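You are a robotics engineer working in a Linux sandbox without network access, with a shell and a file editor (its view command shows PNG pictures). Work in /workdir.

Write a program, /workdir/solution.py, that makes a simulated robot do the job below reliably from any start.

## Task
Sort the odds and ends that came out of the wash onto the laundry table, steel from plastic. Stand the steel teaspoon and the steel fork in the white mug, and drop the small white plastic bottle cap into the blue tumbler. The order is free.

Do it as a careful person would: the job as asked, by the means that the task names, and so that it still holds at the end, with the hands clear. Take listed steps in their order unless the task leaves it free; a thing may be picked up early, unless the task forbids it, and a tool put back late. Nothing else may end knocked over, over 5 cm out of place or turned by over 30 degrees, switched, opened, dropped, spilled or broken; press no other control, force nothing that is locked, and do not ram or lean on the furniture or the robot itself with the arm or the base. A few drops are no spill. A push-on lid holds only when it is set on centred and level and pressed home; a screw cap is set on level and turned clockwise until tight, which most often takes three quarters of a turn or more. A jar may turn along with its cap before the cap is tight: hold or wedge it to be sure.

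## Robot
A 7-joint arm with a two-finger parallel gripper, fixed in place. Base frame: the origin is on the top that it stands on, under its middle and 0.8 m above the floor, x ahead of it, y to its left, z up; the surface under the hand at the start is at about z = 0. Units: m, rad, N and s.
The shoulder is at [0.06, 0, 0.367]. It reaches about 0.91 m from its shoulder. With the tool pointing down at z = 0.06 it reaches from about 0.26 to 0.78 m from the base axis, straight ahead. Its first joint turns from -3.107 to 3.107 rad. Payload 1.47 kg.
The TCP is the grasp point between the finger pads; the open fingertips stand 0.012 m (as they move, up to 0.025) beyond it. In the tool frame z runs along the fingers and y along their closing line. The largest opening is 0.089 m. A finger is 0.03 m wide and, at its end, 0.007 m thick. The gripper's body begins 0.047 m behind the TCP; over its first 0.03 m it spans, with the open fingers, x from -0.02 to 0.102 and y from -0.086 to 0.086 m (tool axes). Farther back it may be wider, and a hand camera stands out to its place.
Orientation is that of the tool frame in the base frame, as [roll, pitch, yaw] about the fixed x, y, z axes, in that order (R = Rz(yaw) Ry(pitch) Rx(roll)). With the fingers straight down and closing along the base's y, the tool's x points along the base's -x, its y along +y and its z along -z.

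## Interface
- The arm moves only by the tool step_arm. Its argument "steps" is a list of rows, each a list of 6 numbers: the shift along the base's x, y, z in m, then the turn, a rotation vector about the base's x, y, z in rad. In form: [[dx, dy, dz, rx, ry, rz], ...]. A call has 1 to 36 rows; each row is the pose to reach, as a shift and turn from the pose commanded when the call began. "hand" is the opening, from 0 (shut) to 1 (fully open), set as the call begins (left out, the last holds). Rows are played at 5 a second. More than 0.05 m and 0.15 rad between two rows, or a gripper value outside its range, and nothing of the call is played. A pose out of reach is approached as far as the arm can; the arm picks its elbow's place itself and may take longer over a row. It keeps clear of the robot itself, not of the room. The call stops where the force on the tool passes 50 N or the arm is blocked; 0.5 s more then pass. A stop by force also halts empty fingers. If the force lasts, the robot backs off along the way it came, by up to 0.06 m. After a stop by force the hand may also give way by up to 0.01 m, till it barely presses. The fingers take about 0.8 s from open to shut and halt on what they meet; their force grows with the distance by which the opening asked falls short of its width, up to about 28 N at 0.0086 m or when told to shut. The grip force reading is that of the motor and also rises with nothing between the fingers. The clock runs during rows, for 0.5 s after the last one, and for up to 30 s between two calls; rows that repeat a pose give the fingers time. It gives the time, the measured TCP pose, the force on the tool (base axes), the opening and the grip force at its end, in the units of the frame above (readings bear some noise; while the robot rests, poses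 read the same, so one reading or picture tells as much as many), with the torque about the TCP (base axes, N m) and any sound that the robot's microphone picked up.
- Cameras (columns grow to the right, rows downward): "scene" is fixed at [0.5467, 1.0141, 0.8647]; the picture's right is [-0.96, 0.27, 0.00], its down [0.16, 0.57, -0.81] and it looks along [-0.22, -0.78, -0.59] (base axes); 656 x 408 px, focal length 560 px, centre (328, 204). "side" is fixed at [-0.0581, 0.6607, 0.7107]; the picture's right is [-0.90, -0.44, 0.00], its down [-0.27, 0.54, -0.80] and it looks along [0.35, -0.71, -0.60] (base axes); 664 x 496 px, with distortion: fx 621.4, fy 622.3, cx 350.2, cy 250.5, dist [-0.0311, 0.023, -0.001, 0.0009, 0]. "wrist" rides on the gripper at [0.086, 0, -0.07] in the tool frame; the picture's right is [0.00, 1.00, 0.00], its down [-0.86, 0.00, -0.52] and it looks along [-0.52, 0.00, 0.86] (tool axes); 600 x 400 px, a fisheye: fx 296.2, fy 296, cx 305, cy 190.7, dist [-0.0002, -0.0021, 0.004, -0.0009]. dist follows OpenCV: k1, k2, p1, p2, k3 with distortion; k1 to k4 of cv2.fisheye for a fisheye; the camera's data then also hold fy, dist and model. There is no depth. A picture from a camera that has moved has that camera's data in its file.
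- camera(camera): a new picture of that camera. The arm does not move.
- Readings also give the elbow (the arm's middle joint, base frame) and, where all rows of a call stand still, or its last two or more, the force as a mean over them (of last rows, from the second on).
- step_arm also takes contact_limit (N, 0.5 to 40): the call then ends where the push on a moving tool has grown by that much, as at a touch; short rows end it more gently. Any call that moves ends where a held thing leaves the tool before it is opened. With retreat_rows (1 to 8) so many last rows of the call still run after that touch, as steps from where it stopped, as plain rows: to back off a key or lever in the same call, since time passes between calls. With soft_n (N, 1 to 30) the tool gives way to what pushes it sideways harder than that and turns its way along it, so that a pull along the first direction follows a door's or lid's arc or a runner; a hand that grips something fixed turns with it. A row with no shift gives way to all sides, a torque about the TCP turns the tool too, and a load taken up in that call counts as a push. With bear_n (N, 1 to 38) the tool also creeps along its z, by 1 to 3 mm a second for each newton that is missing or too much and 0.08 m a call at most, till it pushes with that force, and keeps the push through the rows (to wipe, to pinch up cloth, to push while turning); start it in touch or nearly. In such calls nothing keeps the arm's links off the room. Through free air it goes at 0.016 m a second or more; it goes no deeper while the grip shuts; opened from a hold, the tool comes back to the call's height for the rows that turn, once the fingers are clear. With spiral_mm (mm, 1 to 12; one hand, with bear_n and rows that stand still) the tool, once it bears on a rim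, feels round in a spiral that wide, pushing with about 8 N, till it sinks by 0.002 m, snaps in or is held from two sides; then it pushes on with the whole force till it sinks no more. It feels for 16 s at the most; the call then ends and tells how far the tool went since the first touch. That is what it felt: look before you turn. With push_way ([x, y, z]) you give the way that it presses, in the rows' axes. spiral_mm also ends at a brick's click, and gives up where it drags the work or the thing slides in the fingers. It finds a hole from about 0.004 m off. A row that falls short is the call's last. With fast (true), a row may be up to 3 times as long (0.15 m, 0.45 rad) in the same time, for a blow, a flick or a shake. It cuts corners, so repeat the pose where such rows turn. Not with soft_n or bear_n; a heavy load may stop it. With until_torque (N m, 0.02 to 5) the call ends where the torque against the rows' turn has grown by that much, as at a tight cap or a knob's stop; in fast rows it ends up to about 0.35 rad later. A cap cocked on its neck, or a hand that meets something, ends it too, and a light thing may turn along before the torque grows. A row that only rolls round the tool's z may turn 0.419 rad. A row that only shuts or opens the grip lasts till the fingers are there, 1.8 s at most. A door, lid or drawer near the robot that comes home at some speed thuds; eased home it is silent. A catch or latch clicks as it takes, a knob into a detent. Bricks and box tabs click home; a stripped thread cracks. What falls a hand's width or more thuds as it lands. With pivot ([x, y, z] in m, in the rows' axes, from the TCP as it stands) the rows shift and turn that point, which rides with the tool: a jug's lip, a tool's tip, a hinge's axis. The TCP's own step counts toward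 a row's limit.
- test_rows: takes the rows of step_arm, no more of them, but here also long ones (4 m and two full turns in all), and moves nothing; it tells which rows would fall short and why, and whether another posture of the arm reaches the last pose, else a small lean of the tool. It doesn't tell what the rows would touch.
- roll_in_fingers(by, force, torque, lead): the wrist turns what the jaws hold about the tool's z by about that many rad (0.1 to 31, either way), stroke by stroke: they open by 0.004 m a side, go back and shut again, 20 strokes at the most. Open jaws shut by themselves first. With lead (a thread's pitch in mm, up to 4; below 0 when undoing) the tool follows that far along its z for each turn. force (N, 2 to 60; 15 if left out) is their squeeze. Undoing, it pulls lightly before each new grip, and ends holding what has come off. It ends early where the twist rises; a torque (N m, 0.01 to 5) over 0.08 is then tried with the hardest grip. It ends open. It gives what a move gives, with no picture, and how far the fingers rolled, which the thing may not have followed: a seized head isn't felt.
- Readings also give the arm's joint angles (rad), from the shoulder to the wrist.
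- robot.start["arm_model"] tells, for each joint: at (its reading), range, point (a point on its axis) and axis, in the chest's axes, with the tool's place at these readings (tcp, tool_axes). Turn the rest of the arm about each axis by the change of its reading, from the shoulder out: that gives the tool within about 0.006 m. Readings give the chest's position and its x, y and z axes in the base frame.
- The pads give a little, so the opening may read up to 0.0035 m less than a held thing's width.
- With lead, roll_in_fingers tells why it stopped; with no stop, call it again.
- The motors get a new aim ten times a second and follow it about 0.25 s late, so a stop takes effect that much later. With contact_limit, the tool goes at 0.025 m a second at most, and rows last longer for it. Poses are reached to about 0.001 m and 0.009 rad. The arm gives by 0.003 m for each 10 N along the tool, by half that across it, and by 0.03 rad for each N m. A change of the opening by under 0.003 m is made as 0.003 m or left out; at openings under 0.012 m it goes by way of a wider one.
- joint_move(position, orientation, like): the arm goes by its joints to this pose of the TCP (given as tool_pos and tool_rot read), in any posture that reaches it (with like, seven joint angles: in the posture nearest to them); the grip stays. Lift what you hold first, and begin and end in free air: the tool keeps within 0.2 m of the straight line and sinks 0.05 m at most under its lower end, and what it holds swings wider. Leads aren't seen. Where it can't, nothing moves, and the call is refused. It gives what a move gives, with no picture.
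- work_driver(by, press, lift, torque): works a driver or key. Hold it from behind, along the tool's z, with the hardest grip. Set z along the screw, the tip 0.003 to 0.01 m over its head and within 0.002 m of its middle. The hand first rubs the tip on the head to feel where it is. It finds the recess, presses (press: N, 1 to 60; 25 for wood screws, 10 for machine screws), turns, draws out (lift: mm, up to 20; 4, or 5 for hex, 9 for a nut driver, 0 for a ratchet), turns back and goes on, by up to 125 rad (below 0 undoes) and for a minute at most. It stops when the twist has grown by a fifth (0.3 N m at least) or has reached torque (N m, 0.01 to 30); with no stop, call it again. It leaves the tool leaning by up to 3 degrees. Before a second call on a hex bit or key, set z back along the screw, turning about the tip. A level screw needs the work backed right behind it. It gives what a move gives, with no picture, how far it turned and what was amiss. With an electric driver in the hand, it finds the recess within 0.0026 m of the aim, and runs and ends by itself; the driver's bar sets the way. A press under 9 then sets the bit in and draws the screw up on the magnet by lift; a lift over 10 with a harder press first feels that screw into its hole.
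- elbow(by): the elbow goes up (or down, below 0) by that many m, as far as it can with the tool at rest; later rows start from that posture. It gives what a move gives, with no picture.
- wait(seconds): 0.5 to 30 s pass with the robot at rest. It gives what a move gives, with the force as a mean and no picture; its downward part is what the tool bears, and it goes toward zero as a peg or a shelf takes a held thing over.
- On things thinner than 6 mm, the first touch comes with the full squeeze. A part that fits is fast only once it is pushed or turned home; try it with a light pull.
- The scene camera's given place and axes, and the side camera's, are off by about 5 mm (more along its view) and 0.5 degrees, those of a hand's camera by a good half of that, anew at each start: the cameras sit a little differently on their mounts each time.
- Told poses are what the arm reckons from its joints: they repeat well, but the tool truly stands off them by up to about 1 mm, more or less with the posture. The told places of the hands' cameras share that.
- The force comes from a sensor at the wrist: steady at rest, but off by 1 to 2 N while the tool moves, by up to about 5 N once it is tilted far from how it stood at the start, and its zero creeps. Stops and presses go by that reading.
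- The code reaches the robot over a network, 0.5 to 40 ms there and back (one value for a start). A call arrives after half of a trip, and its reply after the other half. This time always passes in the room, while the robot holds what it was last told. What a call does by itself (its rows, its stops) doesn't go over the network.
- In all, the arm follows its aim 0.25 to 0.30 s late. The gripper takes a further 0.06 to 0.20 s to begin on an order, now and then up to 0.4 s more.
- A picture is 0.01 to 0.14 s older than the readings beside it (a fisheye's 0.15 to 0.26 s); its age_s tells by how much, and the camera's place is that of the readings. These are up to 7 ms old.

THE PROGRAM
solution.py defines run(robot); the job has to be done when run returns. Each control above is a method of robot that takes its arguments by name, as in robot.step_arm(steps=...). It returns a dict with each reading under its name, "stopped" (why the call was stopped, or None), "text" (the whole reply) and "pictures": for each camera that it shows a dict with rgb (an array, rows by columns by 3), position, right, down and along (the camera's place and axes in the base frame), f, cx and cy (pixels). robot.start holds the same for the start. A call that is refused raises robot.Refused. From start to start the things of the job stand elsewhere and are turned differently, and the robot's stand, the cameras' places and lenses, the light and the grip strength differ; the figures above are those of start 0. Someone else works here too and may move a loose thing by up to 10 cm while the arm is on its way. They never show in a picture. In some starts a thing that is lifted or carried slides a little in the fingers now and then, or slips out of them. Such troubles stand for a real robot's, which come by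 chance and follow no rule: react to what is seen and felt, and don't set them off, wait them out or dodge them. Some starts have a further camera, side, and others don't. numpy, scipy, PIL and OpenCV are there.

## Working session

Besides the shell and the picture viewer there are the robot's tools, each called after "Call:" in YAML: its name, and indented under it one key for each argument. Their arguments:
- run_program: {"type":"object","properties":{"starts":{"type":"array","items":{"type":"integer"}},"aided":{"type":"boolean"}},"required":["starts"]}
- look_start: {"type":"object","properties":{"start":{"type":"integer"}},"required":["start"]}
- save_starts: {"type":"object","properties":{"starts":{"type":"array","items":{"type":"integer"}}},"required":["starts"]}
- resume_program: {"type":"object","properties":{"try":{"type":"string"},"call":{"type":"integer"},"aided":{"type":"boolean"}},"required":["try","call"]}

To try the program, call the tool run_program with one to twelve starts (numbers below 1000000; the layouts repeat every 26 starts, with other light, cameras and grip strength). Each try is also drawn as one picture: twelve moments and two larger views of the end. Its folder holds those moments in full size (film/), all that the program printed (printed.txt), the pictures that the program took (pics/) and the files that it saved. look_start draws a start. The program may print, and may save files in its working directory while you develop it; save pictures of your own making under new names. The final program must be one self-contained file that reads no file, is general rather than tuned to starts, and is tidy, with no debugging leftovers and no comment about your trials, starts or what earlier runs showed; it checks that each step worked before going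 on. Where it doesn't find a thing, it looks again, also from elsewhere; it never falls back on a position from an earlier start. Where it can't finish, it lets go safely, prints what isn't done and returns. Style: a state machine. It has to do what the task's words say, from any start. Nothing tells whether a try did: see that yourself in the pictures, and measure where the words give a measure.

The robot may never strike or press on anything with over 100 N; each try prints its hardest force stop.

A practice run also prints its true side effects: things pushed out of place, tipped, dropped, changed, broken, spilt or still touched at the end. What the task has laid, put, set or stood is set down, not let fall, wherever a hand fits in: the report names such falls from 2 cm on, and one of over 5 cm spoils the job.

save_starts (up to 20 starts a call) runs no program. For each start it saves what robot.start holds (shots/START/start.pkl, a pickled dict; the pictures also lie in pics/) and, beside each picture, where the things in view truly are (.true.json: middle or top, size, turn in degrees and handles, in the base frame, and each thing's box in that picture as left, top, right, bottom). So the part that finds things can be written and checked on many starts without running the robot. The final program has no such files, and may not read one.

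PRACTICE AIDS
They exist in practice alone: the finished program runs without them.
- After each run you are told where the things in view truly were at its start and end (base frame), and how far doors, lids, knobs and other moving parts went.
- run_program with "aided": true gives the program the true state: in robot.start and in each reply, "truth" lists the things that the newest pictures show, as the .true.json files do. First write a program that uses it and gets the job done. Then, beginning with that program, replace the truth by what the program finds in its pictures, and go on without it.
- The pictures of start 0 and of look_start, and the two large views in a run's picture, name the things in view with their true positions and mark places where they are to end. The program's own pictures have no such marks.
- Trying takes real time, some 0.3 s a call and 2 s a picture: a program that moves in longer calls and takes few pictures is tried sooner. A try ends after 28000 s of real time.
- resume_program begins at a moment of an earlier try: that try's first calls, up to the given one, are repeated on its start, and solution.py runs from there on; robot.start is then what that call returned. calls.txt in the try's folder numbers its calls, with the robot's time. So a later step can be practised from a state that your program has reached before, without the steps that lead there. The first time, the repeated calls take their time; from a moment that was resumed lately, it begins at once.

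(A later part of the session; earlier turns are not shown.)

```bash
cd /workdir && cat src/e_plans.py src/f_body.py
```

```text
# ---------------------------------------------------------------- ways to look, take and put
# A line is a row of tool poses that leads from free air to the work.

WRIST_CAMERA = np.array([0.086, 0.0, -0.07])     # its place in the tool's frame
WRIST_AIM = np.array([-0.37, 0.0, 0.93])         # a line of sight that passes well clear of the fingers
ACROSS = np.array([0.0, 1.0, 0.0])               # the jaws' closing line in the tool's frame
FINGER_HALF_WIDTH = 0.015
HOVER = 0.015                                    # the last stretch of a line is upright and this long


@dataclass
class Hold:
    """A thing in the hand: how it lies once the jaws have shut on it, the line that leads there, and its width."""
    thing: object
    line: list
    width: float
    onward: list = ()         # the poses, if any, that seat or shift it, and then three up to free air
    seated: np.ndarray = field(default_factory=lambda: np.eye(4))      # how the tool turns against it in those

    @property
    def course(self):
        return [*self.line, *self.onward]

    @property
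    def grasp(self):
        """The tool's pose that would put it back as it lay."""
        return self.line[-1] @ self.seated

    def in_tool(self, points):
        return apply(np.linalg.inv(self.grasp), points)

    @property
    def spine(self):
        """The thing's upper and lower end, as it is to stand, in the tool's frame; the jaws have centred it."""
        if isinstance(self.thing, Utensil):
            ends = self.thing.spot([0, self.thing.length])
        else:
            ends = np.array(self.thing.axis_ends(np.array(self.thing.at), self.thing.lying)[::-1])
        return self.in_tool(ends) * (1, 0, 1)

    @property
    def balls(self):
        top, bottom = self.spine
        if isinstance(self.thing, Utensil):
            line = np.linspace(top, bottom + 0.004 * unit(top - bottom), 12)
            head = np.vstack([line[-3:] + y * ACROSS for y in (-0.008, 0.008)])
            return np.c_[np.vstack([line, head]), np.full(18, 0.004)]
        rings = self.in_tool(self.thing.points())
        rings[:, 1] -= rings[:, 1].mean()
        return np.c_[rings[::2], np.full(len(rings) // 2, 0.001)]

    @property
    def sag(self):
        """How far the lower end swings, in the tool's frame, if the thing gives a little in the fingers."""
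        return -0.09 * np.linalg.norm(np.subtract(*self.spine)) * self.grasp[2, :3]

    @property
    def sagging_balls(self):
        top, bottom = self.spine
        return np.vstack([self.balls, np.c_[np.linspace(top, bottom + 1.6 * self.sag, 6), np.full(6, 0.006)]])

    @property
    def cover(self):
        """Balls that hide all of it from a camera."""
        return np.c_[np.linspace(*self.spine, 12), np.full(12, self.width / 2 + 0.004)]

    @property
    def shank(self):
        """Points on the part of a utensil that enters the mug: as it was taken, and as it may have sagged."""
        top, bottom = self.spine
        share = np.linspace(0, 0.1, 15)[:, None] / self.thing.length
        half = np.where(share < 0.3, 0.012, 0.004)
        points = np.array([bottom + (top - bottom) * share + side * half * ACROSS for side in (-1, -0.5, 0, 0.5, 1)])
        return np.array([points, points + self.sag * (1 - share)]).reshape(2, -1, 3)

    def pose_for(self, bottom_at, way, lean=0.0):
        """The tool's pose that has the thing's lower end at this place and leans it along way, off the wrist."""
        top, bottom = self.spine
        up, ahead = unit(top - bottom), heading(way)
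        side = np.cross(UP, ahead) * np.sign(np.cross(up, UP)[1])
        R = tool_axes(UP * np.cos(lean) + ahead * np.sin(lean), side) @ tool_axes(up, ACROSS).T
        return pose(bottom_at - R @ bottom, R)

    def shifted(self, by):
        thing = replace(self.thing, at=tuple(self.thing.at + by[:2]))
        line, onward = ([shifted(T, by) for T in poses] for poses in (self.line, self.onward))
        return replace(self, thing=thing, line=line, onward=onward)

    def laid_as(self, new):
        """The tool's pose that has the thing lying as new does."""
        R = turn(UP, new.yaw - self.thing.yaw if isinstance(new, Utensil) else 0.0)
        return pose(new.middle - R @ self.thing.middle, R) @ self.grasp

    def set_down_at(self, T):
        """The thing as it lies, or stands, when the tool lets go of it at this pose."""
        top, bottom = apply(T, self.spine)
        moved = replace(self.thing, at=tuple((top + bottom)[:2] / 2), error=0.01, sightings=())
        if isinstance(moved, Utensil):
            return replace(moved, yaw=np.arctan2(*(bottom - top)[1::-1]))
        return replace(moved, lying=None if unit(top - bottom)[2] > 0.7 else np.arctan2(*(top - bottom)[1::-1]))


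def approach(T, opening, way=UP, load=None):
    """The line that comes down along way from the travel height to the pose T."""
    rise = max(0.02, TRAVEL_HEIGHT + 0.004 - HOVER - lowest(T, opening, load))
    return [shifted(T, HOVER * UP + way / way[2] * rise * share) for share in (1, 0.7, 0.4, 0.2, 0)] + [T]


def pinch_pose(point, way, pitch, flip, opening):
    """The fingertips round this point on the table, pointing along way by pitch. flip: the camera is behind."""
    ahead = heading(way)
    R = tool_axes(ahead * np.sin(pitch) - UP * np.cos(pitch), heading(way + np.pi / 2) * (1 if flip else -1))
    corner = -FINGER_HALF_WIDTH * np.sign(R[2, 0]) if abs(pitch) > 0.05 else 0.0
    return pose(np.array([point[0], point[1], 0.0]) - R @ (corner, 0, finger_reach(opening)), R)


def holds_at(T, thing, width, opening, cost, room, name):
    """The holds, with their costs, that come to the pose T by a way along which the thing can also be lifted."""
    ways = [UP] if T[2, 2] < -0.98 else [UP, -T[:3, 2]]
    if stand_gap(thing.points() + 0.08 * UP).min() < 0.012:
        ways.append(UP + unit(T[:3, 3] * (1, 1, 0)))
    for extra, way in enumerate(ways):
        line = approach(T, opening, way)
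        swept = thing.points() + np.array([p[:3, 3] - T[:3, 3] for p in line])[:, None]
        gaps = room.gap(swept, (name,)).min(1)
        if gaps.min() >= min(gaps[-1], 0.006) - 0.001:
            yield Hold(thing, line, width), cost + 0.1 * extra


def utensil_holds(room, name, utensil, spots, skews, pitches):
    """Pinches across a utensil. With a skew the jaws turn it on the table as they shut."""
    before = room.gap(utensil.points(), (name,)).min()
    for from_end, skew in product(spots, np.radians(skews)):
        turned = utensil.turned(skew, from_end)
        halfway = utensil.turned(skew / 2, from_end)
        if room.gap(np.vstack([turned.points(), halfway.points()]), (name,)).min() < min(before, 0.004):
            continue
        for degrees, flip in product(pitches, (False, True)):
            if degrees and abs(np.tan(skew)) > 0.3 * abs(np.tan(np.radians(degrees))):
                continue          # the raised edge of a finger would wedge over the handle
            T = pinch_pose(utensil.spot(from_end), turned.yaw, np.radians(degrees), flip, PINCH_OPENING)
            if degrees == skew == 0:
                T = shifted(T, 0.006 * heading(turned.yaw))
            cost = (12 * abs(from_end - spots[0]) + (2.5 + 0.07 * abs(degrees)) * abs(skew)
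                    + np.interp(degrees, (-50, -10, 0, 10, 50), (2.8, 0.9, 0, 0.6, 1.6)))
            yield from holds_at(T, turned, utensil.handle[1], PINCH_OPENING, cost, room, name)


def handle_holds(room, name, utensil):
    """Holds near the handle's end, from which the utensil can be stood in the mug."""
    spots = np.r_[0.012, np.arange(0.006, utensil.length - 0.095, 0.011)]
    return utensil_holds(room, name, utensil, spots, (0,), (-10, 0, 10, 20, 30, 40))


def seated_holds(room, name, utensil):
    """Upright pinches near the handle's end that are then made deeper.

    On the table the pads catch only the handle's thin edges. So the hand rolls back onto the fingers' rear corner:
    the front corner raises the utensil, and the table pushes the end that sticks out behind in between the pads."""
    behind, span = min(0.022, utensil.length - 0.116), 2 * FINGER_HALF_WIDTH

    def back_about(from_end, angle):
        point, R = utensil.spot(from_end) * (1, 1, 0), turn(heading(utensil.yaw - np.pi / 2), angle)
        return pose(point - R @ point, R)

    for hold, cost in utensil_holds(room, name, utensil, (behind + FINGER_HALF_WIDTH - 0.006,), (0,), (0,)):
        for roll in np.radians((38, 30)):
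            T, turned = hold.line[-1], roll - np.arcsin(np.sin(roll) * span / (span + behind))
            rolled = [shifted(back_about(behind, roll * share) @ T, 0.001 * UP) for share in (1 / 3, 2 / 3, 1)]
            seated = replace(hold, seated=np.linalg.inv(T) @ back_about(behind + span, turned) @ T)
            way_out = approach(rolled[-1], hold.width, (hold.line[0] - hold.line[-2])[:3, 3], seated.balls)[-2::-2]
            yield replace(seated, onward=rolled + way_out), cost - 2 * roll


def shifting_holds(room, name, utensil):
    """Holds anywhere on the handle, good for laying the utensil where there is more room."""
    spots = np.arange(utensil.handle[0] - 0.026, 0.005, -0.014)
    return utensil_holds(room, name, utensil, spots, (0, 15, -15), range(-45, 46, 15))


def shifts(room, name, hold, places):
    """This hold with onward poses that skim the utensil over the table to each of the places, with their costs."""
    old, T = hold.thing, hold.line[-1]
    for new, cost in places:
        angle = (new.yaw - old.yaw + np.pi) % (2 * np.pi) - np.pi
        end = hold.laid_as(new)
        across = np.array([pose(T[:3, 3] + (end - T)[:3, 3] * share + 0.011 * UP, turn(UP, angle * share) @ T[:3, :3])
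                           for share in np.linspace(0, 1, 10)])
        swept = apply(across, hold.in_tool(old.points()))
        gaps = np.minimum(room.gap(swept, (name,)), room.wood_gap(swept)).min(1)
        if (gaps >= np.minimum(gaps[0] + 0.002 * np.arange(10), 0.01) - 0.001).all():
            yield replace(hold, onward=[*across, end, *approach(end, PINCH_OPENING)[-2::-2]]), cost


def cap_holds(room, name, cap):
    ways = np.radians(range(0, 360, 15)) if cap.lying is None else cap.lying + np.radians([0, 180, 10, -10, 170, 190])
    for way, degrees in product(ways, (0, 12, 24, 36, 48, 60, -12, -24, -36)):
        pitch = np.radians(degrees)
        T = pinch_pose(cap.at, way, pitch, False, 2 * cap.rim)
        T = shifted(T, 0.003 * UP + heading(way) * np.clip(-0.04 * pitch, -0.009, 0.009))
        yield from holds_at(T, cap, 2 * cap.rim, CAP_OPENING, 0.012 * abs(degrees), room, name)


def lying_holds(room, name, tumbler):
    """Holds across a lying tumbler, near its mouth, with the fingers pointing toward its foot."""
    foot, mouth = tumbler.axis_ends(np.array(tumbler.at), tumbler.lying)
    for degrees, flip, from_mouth in product((0, 15, 30, 45), (False, True), (0.032, 0.045)):
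        R = pinch_pose((0, 0), tumbler.lying + np.pi, np.radians(degrees), flip, MAX_OPENING)[:3, :3]
        T = pose(mouth + unit(foot - mouth) * from_mouth - R @ (0, 0, 0.005), R)
        if np.linalg.norm(T[:3, 3] - 0.047 * R[:, 2] - (mouth + tumbler.rim * UP)) > 0.012:
            width = 2 * np.interp(from_mouth - FINGER_HALF_WIDTH, (0, tumbler.height), (tumbler.rim, tumbler.foot))
            yield from holds_at(T, tumbler, width, MAX_OPENING, 0.015 * (45 - degrees), room, name)


def laying_holds(room, name, tumbler, as_found):
    """Holds on the standing tumbler, with onward poses that tip it back, close over the table, to how it was found."""
    foot, mouth = as_found.axis_ends(np.array(as_found.at), as_found.lying)
    tilt, lift = np.arccos(unit(mouth - foot)[2]), 0.018 * UP
    for (lying, cost), aside in product(lying_holds(room, name, as_found), np.radians(np.arange(-165, 166, 15))):
        across = [lying.pose_for(foot + (tumbler.grip_spot - foot) * left + lift, as_found.lying + aside * left,
                                 tilt * (1 - left)) for left in np.linspace(1, 0, 14)]
        if room.gap(apply(np.array(across), lying.in_tool(as_found.points())), (name,)).min() > 0.003:
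            onward = [*across, lying.line[-1], *lying.line[-2::-2]]
            yield (Hold(tumbler, approach(shifted(across[0], -lift), MAX_OPENING), lying.width, onward),
                   cost + 0.2 * abs(aside))


def drags(room, name):
    """Lines that set the shut fingertips on a flat thing, draw it toward more room and rise again."""
    thing = room.things[name]
    if isinstance(thing, Utensil):
        spots = thing.spot(np.linspace(0.012, thing.length - 0.015, 6)) + 0.002 * UP
    else:
        spots = [thing.grip_spot + thing.points()[:, 2].max() * UP]
    for spot in spots:
        shifts = 0.06 * heading(np.arange(12) * np.pi / 6)
        swept = thing.points() + shifts[:, None, None] * np.linspace(0, 1, 5)[:, None, None]
        gaps = room.gap(swept, (name,)).min(-1)
        free = (gaps.min(1) > np.minimum(gaps[:, 0], 0.006) - 0.001) & room.on_table(swept[:, -1]).all(1)
        gains = room.gap(spot + shifts + 0.08 * UP, (name,)) - room.gap(spot + 0.08 * UP, (name,))
        best = [i for i in np.argsort(-gains) if free[i] and gains[i] > 0.015][:4]
        for way, degrees, side in product(np.radians(np.arange(0, 360, 20)), range(0, 61, 15), range(4)):
            R = pinch_pose(spot, way, np.radians(degrees), False, 0.0)[:3, :3] @ turn(UP, side * np.pi / 2)
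            edge = -np.sign(R[2, :2].round(2)) * (FINGER_HALF_WIDTH, 0.007)
            T = pose(spot - R @ np.r_[edge, finger_reach(0.0)], R)
            if stand_gap(apply(T, BODY_BALLS[:, :3])).min() > 0.02:
                for i in best:
                    line = approach(T, 0.0, -R[:, 2]) + [shifted(T, shifts[i] / 2)]
                    line += approach(shifted(T, shifts[i]), 0.0, UP - 0.3 * R[:, 2])[::-1]
                    yield line, 0.01 * degrees - 20 * gains[i]


def into_mug(hold, room):
    """Lines, with their costs, that lower the held utensil into the mug, leaning as it will rest there.

    They keep off the mug's side and off what stands in it, and leave the handles apart. The tip enters on the wrist's
    side, since a utensil that gives in the fingers swings away from there."""
    mug, load, shank = room.things["mug"], hold.balls, hold.shank
    floor, depth = np.r_[mug.at, MUG_FLOOR], mug.height - MUG_FLOOR
    ring = heading(np.arange(12) * np.pi / 6)
    spots = np.vstack([np.zeros(3), 0.011 * ring[::2], 0.021 * ring])
    shares = np.linspace(0, 1, 9)
    harm = np.interp(shares * depth, (0.01, 0.035), (0.1, 1))      # a touch close over the floor does little
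    for way, degrees in product(np.radians(np.arange(0, 360, 15)), (28, 20, 10)):
        lean, ahead = np.radians(degrees), heading(way)
        T = hold.pose_for(floor, way, lean)
        ways_up = depth * (UP + np.outer((0, 0.5), ahead) * np.tan(lean))
        steps = spots[:, None, None] + ways_up[:, None] * shares[:, None]
        P = apply(T, shank) + steps[:, :, :, None, None]
        gaps = [post_gap(P, mug.at, mug.rim, mug.height, mug.rim - 0.004)]
        gaps += [other.gap(P) for other in room.in_mug]
        risks = [np.interp(gap.min(-1), (-0.002, 0.003, 0.01), (3, 1, 0)) * harm[:, None] for gap in gaps]
        costs = sum(risk.max(2) @ (1, 0.3) for risk in risks)
        costs += 15 * np.linalg.norm(steps[:, :, -1] * (1, 1, 0) + 0.021 * ahead, axis=-1)
        costs += sum(0.6 * (unit((other.top - other.foot)[:2]) @ ahead[:2] > 0.93) for other in room.in_mug)
        spot, up = np.unravel_index(costs.argmin(), costs.shape)
        T, up = shifted(T, spots[spot]), ways_up[up]
        above = approach(shifted(T, up), hold.width, UP, load)[0]
        yield [above] + [shifted(T, up * share) for share in (1, 0.6, 0.2, 0)], costs.min() + 0.015 * (28 - degrees)


def over_tumbler(hold, room):
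    """Lines that bring the held cap down to the tumbler's mouth."""
    tumbler, middle, load = room.things["tumbler"], hold.spine.mean(0), hold.balls
    for way, degrees in product(np.radians(np.arange(0, 360, 20)), (0, 15, 30, 45, -15)):
        R = pinch_pose((0, 0), way, np.radians(degrees), False, hold.width)[:3, :3]
        T = pose(np.r_[tumbler.at, 0] - R @ middle, R)
        T = shifted(T, UP * (tumbler.height + 0.005 - lowest(T, CAP_OPENING, load)))
        yield approach(T, hold.width, UP, load)[::5], 0.012 * abs(degrees)


def upright_on_table(room, name, hold):
    """Lines that set the held tumbler on its foot, close to where its middle was."""
    load, tumbler = hold.balls, hold.thing
    middle, ring = tumbler.grip_spot, heading(np.arange(6) * np.pi / 3)
    for shift in np.vstack([np.zeros(3), 0.01 * ring, 0.03 * ring]):
        if room.on_table(middle + shift, tumbler.rim):
            for way in np.radians(np.arange(0, 360, 20)):
                yield approach(hold.pose_for(middle + shift, way), hold.width, UP, load), 70 * np.linalg.norm(shift)


def free_places(room, name, old):
    """The thing as it could lie on bare table, where the hand has room to take it again; each with its cost."""
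    places, turns = [], np.radians(np.arange(-120, 121, 30)) if isinstance(old, Utensil) else (0.0,)
    for at, angle in product(search_places(room, old.at, 0.3, 0.03), turns):
        new = old.moved(np.r_[at, 0.002], angle)
        points = new.points()
        border = room.wood_gap(points).min()
        if border > 0.025 and room.gap(np.vstack([points, points + 0.08 * UP]), (name,)).min() > 0.02:
            space = room.gap(new.grip_spot + np.outer((0.08, 0.12, 0.33), UP), (name,)).min()
            places.append((new, 30 * max(0, 0.13 - space) + 20 * max(0, 0.26 - np.linalg.norm(at - (0.06, 0)))
                           + 10 * max(0, 0.08 - border) + 3 * np.linalg.norm(new.middle - old.middle)
                           + 0.2 * abs(angle)))
    return sorted(places, key=lambda place: place[1])[:300]


def onto_free_place(room, name, hold):
    """Lines that lay the held thing on such a place."""
    load = hold.balls
    for new, cost in free_places(room, name, hold.thing):
        yield approach(hold.laid_as(new), hold.width, UP, load), cost


def viewpoints(room, points, distance, slants, load=None, skip=(), unlike=None):
    """Tool poses, as lines of one, from which the hand's camera has these points in plain sight.

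    unlike: a view whose way up they should not share."""
    target = points.mean(0)
    for slant, way in product(np.radians(slants), np.radians(np.arange(0, 360, 30))):
        sight = -UP * np.cos(slant) - heading(way) * np.sin(slant)
        eye = target - distance * sight
        rays = points + (eye - points) * np.linspace(0.12, 0.9, 14)[:, None, None]
        hidden = (room.gap(rays, ("in mug", *skip)).min(0) < 0.004).mean()
        if (slant == 0 and way != 0) or hidden > 0.5:
            continue
        for roll, aside in product(np.radians(np.arange(0, 360, 30)), (0,) if load is None else (-0.4, 0.4)):
            aim = unit(WRIST_AIM + aside * ACROSS)
            R = (tool_axes(sight, unit(np.cross(sight, heading(roll))))
                 @ tool_axes(aim, unit(np.cross(aim, (1, 0, 0)))).T)
            T = pose(eye - R @ WRIST_CAMERA, R)
            if lowest(T, PINCH_OPENING, load) > TRAVEL_HEIGHT:
                yield [T], (1.5 * slant + 0.4 * (1 + R[2, 2]) + 4 * hidden
                            + 10 * max(0, 0.2 - np.linalg.norm(T[:2, 3] - (0.06, 0)))
                            + (0 if unlike is None else 1 + R[:, 1] @ unlike.axes[0]))
# ---------------------------------------------------------------- moving

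class Setback(Exception):
    """A step that did not go as planned."""


class Refusal(Setback):
    """A call that the robot did not carry out."""


class Body:
    """The robot's controls, with its newest readings."""

    def __init__(self, robot):
        self.robot, self.reading, self.arm = robot, robot.start, Arm(robot.start)

    @property
    def q(self):
        return np.array(self.reading["joint angles"])

    @property
    def tool(self):
        return pose(self.reading["tool_pos"], Rotation.from_euler("xyz", self.reading["tool_rot"]).as_matrix())

    @property
    def width(self):
        return self.reading["grip_width"]

    @property
    def push(self):
        """The upward force on the tool."""
        return self.reading["contact_force"][2]

    def balls(self, load=None):
        """Balls that cover the arm, the hand and its load as they stand."""
        hand = hand_balls(self.width) if load is None else np.vstack([hand_balls(self.width), load])
        return np.vstack([np.c_[self.arm.link_balls(self.arm.frames(self.q))[0], LINK_BALLS[:, 4]],
                          np.c_[apply(self.tool, hand[:, :3]), hand[:, 3]]])

    def call(self, control, **arguments):
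        """Works a control. Gives why it stopped short, or None."""
        try:
            self.reading = {**self.reading, **getattr(self.robot, control)(**arguments)}
        except self.robot.Refused as refusal:
            raise Refusal(f"{control} was refused: {refusal}") from None
        return self.reading["stopped"]

    def picture(self, camera):
        self.call("wait", seconds=0.5)
        self.call("camera", camera=camera)
        return self.reading["pictures"][camera]

    def grip(self, opening):
        self.call("step_arm", steps=[[0.0] * 6], hand=min(1.0, opening / MAX_OPENING))

    def slide(self, goals, step=0.015, **options):
        """Straight through these tool poses, step metres a row. Gives why it stopped short, or None."""
        start = self.tool
        corners = [np.zeros(6)] + [np.r_[T[:3, 3] - start[:3, 3],
                                         Rotation.from_matrix(T[:3, :3] @ start[:3, :3].T).as_rotvec()] for T in goals]
        lengths = np.linalg.norm(np.diff(corners, axis=0) * (1, 1, 1, 0.3, 0.3, 0.3), axis=1)
        step = max(step, lengths.sum() / (36 - len(goals)))
        rows = [np.linspace(a, b, int(length / step) + 2)[1:] for a, b, length in zip(corners, corners[1:], lengths)]
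        return self.call("step_arm", steps=np.vstack(rows).tolist(), **options)

    def move(self, goals, within=0.004, **options):
        """Like slide, for a move that has to arrive."""
        stopped = self.slide(goals, **options)
        if stopped or np.linalg.norm(self.tool[:3, 3] - goals[-1][:3, 3]) > within:
            raise Setback(f"the hand did not arrive: {stopped or 'out of reach'}")

    def bear_down(self, free_push):
        """Lowers the hand in small steps till it rests lightly on what is under it."""
        for _ in range(14):
            stopped = self.call("step_arm", steps=[[0, 0, -0.0008, 0, 0, 0]] * 4)
            if stopped or self.push - free_push > 2.5:
                return
        raise Setback("the fingers did not find the table")

    def ease_off(self, free_push=-np.inf):
        """Raises the hand in small steps till it is just clear of the table, or bears no more than free_push."""
        clear = self.tool[2, 3] + 0.0007
        for _ in range(20):
            self.call("step_arm", steps=[[0, 0, 0.0003, 0, 0, 0]] * 3)
            if self.tool[2, 3] >= clear or self.push - free_push < 1:
                return
        raise Setback("the fingers did not come off the table")

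    def close_in(self, opening, free_push):
        """Narrows the jaws of a tilted hand that rests on the table, and leaves their corners there without load.

        A corner that slides over the table under load digs in, and the fingers reach farther as they begin to shut."""
        self.ease_off()
        self.grip(opening)
        self.bear_down(free_push)
        self.ease_off(free_push)

    def swing(self, goal, longest=1.2):
        """By the joints straight to this posture, in pieces; a piece that is refused is tried in shorter ones."""
        for q in np.linspace(self.q, goal, int(np.abs(goal - self.q).max() / longest) + 2)[1:]:
            T = self.arm.tool_pose(q)[0]
            try:
                stopped = self.call("joint_move", position=T[:3, 3].tolist(), like=q.tolist(),
                                    orientation=Rotation.from_matrix(T[:3, :3]).as_euler("xyz").tolist())
            except Refusal:
                stopped = self.swing(q, longest / 3) if longest > 0.2 else self.slide([T])
            if stopped or np.linalg.norm(self.tool[:3, 3] - T[:3, 3]) > 0.01:
                raise Setback(f"the arm did not arrive: {stopped or 'out of reach'}")
```

```bash
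cd /workdir && cat src/g_job.py
```

```text
# ---------------------------------------------------------------- the job

class State(Enum):
    START = auto()        # make out the table and get an overview
    CHOOSE = auto()       # pick the next thing to work on
    SEARCH = auto()       # look for whatever has no known place
    AIM = auto()          # look into the mug or tumbler that the thing is meant for
    INSPECT = auto()      # look at the thing from close by
    APPROACH = auto()     # bring the hand over it
    DRAG = auto()         # pull it with the fingertips out of a place too tight for a grasp
    GRASP = auto()        # go down, shut the jaws and lift
    SHIFT = auto()        # skim a utensil to where there is room to seat it, or lay the tumbler back
    SEAT = auto()         # work its handle deeper in between the pads, and lift
    CARRY = auto()        # bring it over its vessel
    DELIVER = auto()      # put it in there
    VERIFY = auto()       # see that it is in
    SET_DOWN = auto()     # stand it up, or lay it where it can be taken better
    RESTORE = auto()      # see that a tumbler found on its side lies that way again, as nothing may end turned
    RECOVER = auto()      # come back to free air after a setback
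    LET_GO = auto()       # lower it where it is and let go
    REVIEW = auto()       # take the hand away and look over the whole table


MAX_TRIES = 12            # for each thing
SLIP_SHARE = 0.25         # how much of a try a slip uses up, since it is no fault of the plan
MAX_MISHAPS = 7           # within one try
MAX_SHIFTS = 4            # for each utensil; after these it is carried in a plain pinch
MAX_EMPTY_GRASPS = 2      # in a row; after these the thing is dragged to where the hand has more room
MAX_RESTORES = 5          # tries to lay the tumbler back
MAX_STEPS = 900
MAX_FALL = {"cap": 0.008, "fork": 0.024, "teaspoon": 0.035}      # how far short of its line's end each may be let go
# Places to search, as (u, distance from the wall), with the slants from which to look.
SEARCH_PLACES = ((0.27, 0.36, (0, 15)), (0.12, 0.13, (0, 15, 30)), (0.45, 0.15, (0, 15, 30)), (0.13, 0.3, (45,)),
                 (0.18, 0.45, (35, 50)), (0.52, 0.35, (0, 15)), (0.0, 0.15, (30, 45)))


class Job:
    """The state machine. Each state is the method of its name, and gives the next state."""

    def __init__(self, robot):
        self.body = Body(robot)
        self.start_pictures = robot.start["pictures"]
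        self.room = self.eyes = self.planner = None
        self.name = None              # the thing in work
        self.hold = None              # how it is, or is about to be, held
        self.holding = False
        self.shifting = False         # whether it has to be set down again first
        self.unchecked = False        # whether it has left the hand and may be in its vessel
        self.line = None              # the poses that lead into its vessel
        self.as_found = None          # how the tumbler lay, if it was found on its side
        self.way_out = []             # the poses that lead from the work back to free air
        self.last_places = {}         # where each thing was when it was last seen or felt
        self.misses = []              # the poses at which the jaws got no hold
        self.empty_grasps = 0         # how many of those came in a row
        self.lifted, self.placed = set(), set()
        self.tries, self.shifts, self.mishaps = Counter(), Counter(), 0

    def run(self):
        state = State.START
        for step in range(MAX_STEPS + 1):
            if step == MAX_STEPS or self.mishaps > MAX_MISHAPS:
                break
            try:
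                state = getattr(self, state.name.lower())()
            except Setback as setback:
                print(f"{self.name or 'table'}, {state.name.lower()}: {setback}")
                self.mishaps += 1
                state = State.RECOVER
            if state is None:
                break
        if self.holding:
            with suppress(Setback):
                self.let_go()
        for name, vessel in GOALS.items():
            print(f"The {name} is in the {vessel}." if name in self.placed
                  else f"Not done: the {name} was not seen to be in the {vessel}.")
        if self.as_found:
            tumbler = self.room.things.get("tumbler")
            print("The tumbler was found on its side, and has been laid back." if tumbler and tumbler.lying is not None
                  else "Not done: the tumbler was found on its side, and was not seen to lie that way again.")

    # ---- looking

    @property
    def load(self):
        return self.hold.balls if self.holding else None

    @property
    def off_table(self):
        """The things that are not to be looked for on the table."""
        return self.placed | {self.name} if self.holding else self.placed

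    def look(self, camera="wrist"):
        picture = self.body.picture(camera)
        return self.eyes.prepare(View(picture, self.body.balls(self.hold.cover if self.holding else None)))

    def watch(self, points, distance, slants, skip=(), unlike=None):
        """Brings the hand's camera before these points and looks. Gives the names of what it sees."""
        points = np.atleast_2d(points)
        for extra in (0, 0.06, -0.04, 0.12):
            if self.reach(viewpoints(self.room, points, distance + extra, slants, self.load, skip, unlike)):
                return self.eyes.observe(self.look(), self.off_table)
        return set()

    def close_look(self, name, distance, unlike=None):
        """Looks at a thing from close by, from elsewhere if need be, so that its place is known well."""
        first = self.room.things.get(name)
        for slants in ((0, 10, 20, 35, 50) if unlike is None else (10, 20), (15, 30, 45), (0, 20, 40)):
            thing = self.room.things.get(name)
            if thing is None:
                break
            self.last_places[name] = thing.middle
            points = thing.points()[:12] if isinstance(thing, Utensil) else (thing.points()[::4] + thing.middle) / 2
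            if name not in self.watch(points, distance, slants, (name,), unlike):
                unlike = self.eyes.views[-1]
            elif np.linalg.norm(self.room.things[name].middle - thing.middle) < 0.025:
                return
        self.room.things.pop(name, None)
        if first and len(first.sightings) < 2:
            self.eyes.phantoms[name].append(first)
        raise Setback(f"the {name} is not where it was")

    def look_inside(self, unlike=None):
        """Looks into the vessel of the thing in work, and notes what is in it. Whether that thing is."""
        room, goal = self.room, GOALS[self.name]
        self.close_look(goal, 0.29, unlike)
        view, vessel = self.eyes.views[-1], room.things[goal]
        inside = [name for name in GOALS if GOALS[name] == goal and name in self.placed]
        on_table = self.name in room.things and room.things[self.name].sightings and room.things[self.name].score > 0.82
        if self.name in self.lifted and not self.holding and not on_table:
            inside.append(self.name)
        if goal == "mug":
            inside = find_standing(view, vessel, inside, room.standing)
            room.standing.update(inside)
        elif vessel.lying is not None or floor_contrast(view, vessel) < 0.8:
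            inside = []
        for name in inside:
            room.things.pop(name, None)
            self.placed.add(name)
        return self.name in inside

    def vessel_is_there(self):
        """False if any camera shows that the vessel of the thing in work has been moved."""
        return all(self.eyes.still_there(self.look(camera), GOALS[self.name]) for camera in self.start_pictures)

    # ---- moving

    def options(self, candidates, opening, load, skip=(), near=None):
        """The candidates, each a line or a hold with its cost, that the arm can run; each with postures and cost."""
        candidates = list(candidates)
        lines = [plan.course if isinstance(plan, Hold) else plan for plan, _ in candidates]
        costs, near = [cost for _, cost in candidates], self.body.q if near is None else near
        for i, postures, cost in self.planner.options(lines, costs, near, opening, load, skip):
            yield candidates[i][0], postures, cost

    def travel(self, posture, carefully=False):
        """Goes through free air to this posture, if there is a way. carefully: only low and over the open table."""
        landing = partial(self.room.landing_gap, skip=(GOALS.get(self.name),)) if carefully else None
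        load = self.hold.sagging_balls if self.holding else None
        route = self.planner.route(self.body.q, posture, self.body.width, load, landing, 16 if carefully else 60)
        if route is None:
            return False
        for waypoint in route:
            self.body.swing(waypoint, 0.5 if self.holding else 1.2)
            self.check_grip()
        return True

    def reach(self, candidates, opening=None, skip=()):
        """Goes to the beginning of the best of these lines, and gives it; None if there is none."""
        best = list(islice(self.options(candidates, opening or self.body.width, self.load, skip), 4))
        for carefully in (True, False) if self.holding else (False,):
            for line, postures, cost in best:
                if (not carefully or cost < best[0][2] + 0.4) and self.travel(postures[0], carefully):
                    return line
        return None

    @property
    def squeeze(self):
        """The opening to ask for: shut on steel, a little under its width on thin plastic."""
        return 0.0 if isinstance(self.hold.thing, Utensil) else self.hold.width - 0.006

    @property
    def opening(self):
        """The opening with which the fingers go round the thing in work."""
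        return {"cap": CAP_OPENING, "tumbler": MAX_OPENING}.get(self.name, PINCH_OPENING)

    @property
    def jaws_empty(self):
        return self.body.width < self.squeeze + 0.001

    def check_grip(self):
        if self.holding:
            if self.jaws_empty:
                raise Setback("it slipped out of the fingers")
            self.last_places[self.name] = apply(self.body.tool, self.hold.spine.mean(0)) * (1, 1, 0)

    def descend(self, line, slow, beyond):
        """Runs the line till it touches, slowly at its end and beyond. Gives how far it stayed above the end."""
        self.way_out = line[-2::-1]
        end, way = line[-1], unit(line[-1][:3, 3] - line[-2][:3, 3])
        if not self.body.slide(line[:-1] + [shifted(end, -way * slow)], contact_limit=3.5):
            self.body.slide([shifted(end, way * beyond)], step=0.0015, contact_limit=2.5)
        self.check_grip()
        return self.body.tool[2, 3] - end[2, 3]

    def rise(self):
        """Back along the line to free air."""
        ahead, self.way_out = [T for T in self.way_out if T[2, 3] > self.body.tool[2, 3] + 0.001], []
        if ahead:
            self.body.move(ahead)

    def release(self):
        self.body.grip(self.opening)
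        self.holding = False
        self.body.call("wait", seconds=0.5)
        self.rise()

    # ---- the states

    def start(self):
        views = [View(picture, self.body.balls()) for picture in self.start_pictures.values()]
        for _ in range(3):
            angle, distance, votes = find_wall(views)
            if votes > 8:
                break
            self.body.swing(self.body.q - np.eye(7)[6] * np.copysign(2.0, self.body.q[6]))
            views.append(View(self.body.picture("wrist"), self.body.balls()))
        else:
            raise Setback("the table cannot be made out")
        self.room = Room(angle, distance)
        self.eyes, self.planner = Eyes(self.room), Planner(self.body.arm, self.room)
        self.room.tray = find_tray([self.eyes.prepare(view) for view in views], self.room)
        for view in sorted(views, key=lambda view: not view.fisheye):
            self.eyes.observe(view)
        for u in (0.28, 0.2):
            self.watch(self.room.to_base(u, self.room.wall - 0.22), 0.36, (0, 15), unlike=self.eyes.views[-1])
        return State.CHOOSE

    def choose(self):
        todo = [name for name in GOALS if name not in self.placed and self.tries[name] < MAX_TRIES]
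        if not todo:
            return State.RESTORE if self.as_found and self.tries["tumbler"] < MAX_RESTORES else State.REVIEW
        self.name = min(todo, key=lambda name: self.tries[name] // 4)
        self.planner.whim = 0.25 * min(4, max(0, self.tries[self.name] - 1))
        self.tries[self.name] += 1
        self.mishaps, self.unchecked = 0, False
        return State.SEARCH

    def search(self):
        things, room = self.room.things, self.room

        def missing():
            return [name for name in SHAPES if name not in self.off_table
                    and (name == self.name or self.tries[name] < MAX_TRIES)
                    and (name not in things or not things[name].sightings)]

        hints = [things[name].middle if name in things else self.last_places.get(name) for name in missing()]
        places = [(hint, (0, 15, 30, 45)) for hint in hints if hint is not None]
        places += [(room.to_base(u, room.wall - from_wall), slants) for u, from_wall, slants in SEARCH_PLACES]
        for place, slants in places:
            if not missing():
                break
            self.watch(place, 0.33, slants, SHAPES.keys() - VESSELS)
            for camera in self.start_pictures:
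                if camera != "wrist" and any(name not in things for name in missing()):
                    self.eyes.observe(self.look(camera), self.off_table)
        if GOALS[self.name] in things and (self.holding or self.name in things):
            return State.AIM
        self.tries[self.name] += 3
        for phantoms in self.eyes.phantoms.values():
            phantoms.clear()
        if GOALS[self.name] in things and self.name in self.lifted:
            return State.VERIFY
        raise Setback(f"the {self.name if GOALS[self.name] in things else GOALS[self.name]} is nowhere to be seen")

    def aim(self):
        if self.look_inside():
            return State.CHOOSE
        vessel = GOALS[self.name]
        if self.room.things[vessel].lying is None:
            return State.CARRY if self.holding else State.INSPECT
        if self.holding:
            return State.SET_DOWN
        if not self.lifted:
            self.as_found = self.room.things[vessel]
        self.name = vessel
        return State.APPROACH

    def inspect(self):
        self.close_look(self.name, 0.25)
        return State.APPROACH

    def takes(self, candidates, count):
        """The best of these holds that the arm can run. One that is like a hold that has missed costs more."""
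        def like(T, other):
            return np.linalg.norm((T - other)[:3, 3]) < 0.03 and np.linalg.norm((T - other)[:3, :3]) < 0.4

        candidates = ((hold, cost + 1.5 * sum(like(hold.line[-1], miss) for miss in self.misses))
                      for hold, cost in candidates)
        return islice(self.options(candidates, self.opening, None, (self.name,)), count)

    def varied_takes(self, candidates):
        """Like takes, for six holds at most, each with another tilt of the hand."""
        tilts = []
        for hold, postures, cost in self.takes(candidates, 60):
            if len(tilts) < 6 and not any(np.allclose(hold.line[-1][:3, :3], tilt) for tilt in tilts):
                tilts.append(hold.line[-1][:3, :3])
                yield hold, postures, cost

    def holds_for_mug(self, candidates):
        """Those of these holds from which the utensil can be stood in the mug, best first."""
        plans, skip = [], (self.name, "in mug")
        for hold, postures, cost in self.varied_takes(candidates):
            ways_in = self.options(into_mug(hold, self.room), self.opening, hold.balls, skip, postures[-1])
            plans += [(cost + more, hold, postures) for _, _, more in islice(ways_in, 1)]
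        return [(hold, postures, False) for _, hold, postures in sorted(plans, key=lambda plan: plan[0])]

    def holds_for_shift(self, utensil):
        """Holds that skim the utensil to a place where it can be seated, best first."""
        room, name = self.room, self.name
        seatings = ((hold, cost + more) for new, cost in free_places(room, name, utensil)
                    for hold, more in seated_holds(room, name, new))
        places = {}
        for hold, _, cost in self.takes(seatings, 100):
            places.setdefault((hold.thing.at, hold.thing.yaw), (hold.thing, cost))
        candidates = ((shift, cost + more) for hold, _, cost in self.varied_takes(shifting_holds(room, name, utensil))
                      for shift, more in shifts(room, name, hold, places.values()))
        return [(hold, postures, True) for hold, postures, _ in self.takes(candidates, 3)]

    def holds(self):
        """The ways to take the thing in work, best first, with their postures and whether they only shift it."""
        room, name, thing = self.room, self.name, self.room.things[self.name]
        if isinstance(thing, Utensil):
            yield from self.holds_for_mug(seated_holds(room, name, thing))
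            if self.shifts[name] < MAX_SHIFTS:
                yield from self.holds_for_shift(thing)
            yield from self.holds_for_mug(handle_holds(room, name, thing))
        others = {"cap": cap_holds, "tumbler": lying_holds}.get(name, shifting_holds)
        if name == "tumbler" and thing.lying is None and self.as_found:
            others = partial(laying_holds, as_found=self.as_found)
        for hold, postures, _ in self.takes(others(room, name, thing), 4):
            yield hold, postures, name != "cap"

    def approach(self):
        if not all(name in self.room.things for name in (self.name, GOALS.get(self.name, self.name))):
            raise Setback("its vessel is not where it was")
        if self.empty_grasps >= MAX_EMPTY_GRASPS:
            self.empty_grasps = 0
            return State.DRAG
        self.body.grip(self.opening)
        for self.hold, postures, self.shifting in self.holds():
            if self.travel(postures[0]):
                break
        else:
            return State.DRAG
        old = self.room.things[self.name]
        self.eyes.observe(self.look(), self.placed)
        new = self.room.things.get(self.name)
        if new is None or has_moved(old, new):
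            raise Setback("it has been moved")
        self.hold = self.hold.shifted(new.middle - old.middle)
        if self.planner.hand_gap(np.array(self.hold.course), self.opening, None, (self.name,)).min() < -0.003:
            raise Setback("the way to it is not clear")
        return State.GRASP

    def drag(self):
        thing, free_push = self.room.things[self.name], self.body.push
        self.body.grip(0.0)
        line = None if thing.is_vessel else self.reach(drags(self.room, self.name), skip=(self.name,))
        if not line:
            raise Setback("the hand has no way to it")
        middle = len(line) // 2
        if self.descend(line[:middle], 0.007, 0.0) > 0.008:
            raise Setback("something is in the way")
        self.body.bear_down(free_push)
        shift = line[middle + 1][:3, 3] - line[middle - 1][:3, 3]
        self.room.things[self.name] = replace(thing, at=tuple(thing.at + shift[:2]), error=0.03, sightings=())
        if not self.body.slide([shifted(self.body.tool, shift)], step=0.004, bear_n=4, push_way=[0, 0, -1]):
            self.way_out = line[middle + 2:]
        self.rise()
        return State.CHOOSE

    def grasp(self):
        line, free_push, flat = self.hold.line, self.body.push, isinstance(self.hold.thing, Utensil)
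        thing = self.room.things[self.name] = replace(self.room.things[self.name], error=0.01, sightings=())
        found_again = any(np.linalg.norm((line[-1] - miss)[:3, 3]) < 0.03 for miss in self.misses)
        self.misses.append(line[-1])
        if self.descend(line, 0.007, -0.001 if flat else 0.0) > 0.012:
            raise Setback("something is in the way")
        if flat:
            self.body.bear_down(free_push)
            if not (found_again or lies_there(self.look(), self.room, thing)):
                raise Setback("it has been moved")
            if line[-1][2, 2] > -0.99:
                self.body.close_in(self.hold.width + 0.007, free_push)
        self.body.grip(self.squeeze)
        if self.jaws_empty or self.body.width > self.hold.width + 0.004:
            self.empty_grasps += 1
            raise Setback(f"the jaws shut to {self.body.width:.4f} m, not to {self.hold.width:.4f} m")
        self.misses.pop()
        self.empty_grasps = 0
        self.lifted.add(self.name)
        self.holding = True
        del self.room.things[self.name]
        if self.hold.onward:
            self.hold = replace(self.hold, onward=self.hold.shifted((self.body.tool - line[-1])[:3, 3]).onward)
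            return State.SHIFT if self.shifting else State.SEAT
        self.rise()
        self.check_grip()
        return State.SET_DOWN if self.shifting else State.CARRY

    def shift(self):
        *across, end = self.hold.onward[:-3]
        way_back, self.way_out = self.way_out, self.hold.onward[-3:]
        self.shifts[self.name] += 1
        stopped = self.body.slide(across[:1]) or self.body.slide(across[1:], contact_limit=6)
        self.check_grip()
        if stopped or np.linalg.norm((self.body.tool - across[-1])[:3, 3]) > 0.006:
            self.way_out = way_back
            raise Setback(f"it could not be shifted: {stopped or 'out of reach'}")
        self.body.slide([shifted(end, -0.003 * UP)], step=0.002, contact_limit=2.5)
        self.room.things[self.name] = self.hold.set_down_at(self.body.tool)
        self.release()
        self.tries[self.name] -= 1
        return State.CHOOSE

    def seat(self):
        self.way_out = self.hold.onward[-3:]
        self.body.move(self.hold.onward, step=0.01, within=0.008)
        self.way_out = []
        self.check_grip()
        return State.CARRY

    def carry(self):
        vessel = GOALS[self.name]
        if vessel not in self.room.things or not self.room.things[vessel].sightings:
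            return State.SEARCH
        lines = over_tumbler(self.hold, self.room) if self.name == "cap" else into_mug(self.hold, self.room)
        self.line = self.reach(lines, self.opening, ("in " + vessel,))
        if not self.line:
            raise Setback(f"the hand has no way to the {vessel}")
        return State.DELIVER if self.vessel_is_there() else State.SEARCH

    def deliver(self):
        self.check_grip()
        if self.name != "cap":
            top, bottom = apply(self.line[-1], self.hold.spine) - self.room.things["mug"].grip_spot
            self.room.standing[self.name] = Standing(bottom, top)
        if self.descend(self.line, 0.015, 0.0 if self.name == "cap" else 0.006) > MAX_FALL[self.name]:
            self.shifting = True
            raise Setback(f"it got stuck on its way into the {GOALS[self.name]}")
        if not self.vessel_is_there():
            raise Setback(f"the {GOALS[self.name]} has been moved")
        self.unchecked = True
        self.release()
        return State.VERIFY

    def verify(self):
        self.unchecked = False
        if self.look_inside() or (self.name not in self.room.things and self.look_inside(self.eyes.views[-1])):
            return State.CHOOSE
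        self.room.standing.pop(self.name, None)
        raise Setback(f"it is not to be seen in the {GOALS[self.name]}")

    def set_down(self):
        lines = (upright_on_table if self.name == "tumbler" else onto_free_place)(self.room, self.name, self.hold)
        line = self.reach(lines, self.opening)
        if not line:
            raise Setback("there is no free place for it")
        if self.descend(line, 0.015, 0.008) > (0.02 if isinstance(self.hold.thing, Round) else 0.045):
            raise Setback("something is in the way")
        self.room.things[self.name] = self.hold.set_down_at(self.body.tool)
        self.release()
        return State.CHOOSE

    def restore(self):
        self.name, self.mishaps, self.unchecked = "tumbler", 0, False
        self.tries[self.name] += 1
        if self.name not in self.room.things:
            self.watch(self.as_found.middle, 0.33, (0, 15, 30), unlike=self.eyes.views[-1])
        self.close_look(self.name, 0.29)
        return State.APPROACH if self.room.things[self.name].lying is None else State.REVIEW

    def recover(self):
        if self.room is None:
            return None
        if self.holding and self.jaws_empty:
            self.holding, self.unchecked = False, True
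            self.tries[self.name] -= 1 - SLIP_SHARE
        elif self.way_out and not self.holding:
            self.body.grip(self.opening)
        self.rise()
        if self.holding:
            self.room.standing.pop(self.name, None)
            if self.mishaps > 4:
                return State.LET_GO
            return State.SET_DOWN if self.shifting or self.mishaps > 2 else State.CARRY
        vessel = self.room.things.get(GOALS.get(self.name))
        if self.unchecked and vessel and np.linalg.norm(self.body.tool[:2, 3] - vessel.at) < 0.15:
            return State.VERIFY
        return State.CHOOSE

    def let_go(self):
        T = self.body.tool
        self.descend([T, shifted(T, -UP * lowest(T, self.opening, self.load))], 0.015, 0.004)
        self.release()
        return State.CHOOSE

    def review(self):
        self.watch(self.room.to_base(0.26, self.room.wall - 0.25), 0.42, (0, 15, 30))
        strays = self.eyes.observe(self.look()) & self.placed
        for name in strays:
            self.placed.remove(name)
            self.room.standing.pop(name, None)
        return State.CHOOSE if any(self.tries[name] < MAX_TRIES for name in strays) else None


def run(robot):
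    Job(robot).run()
```

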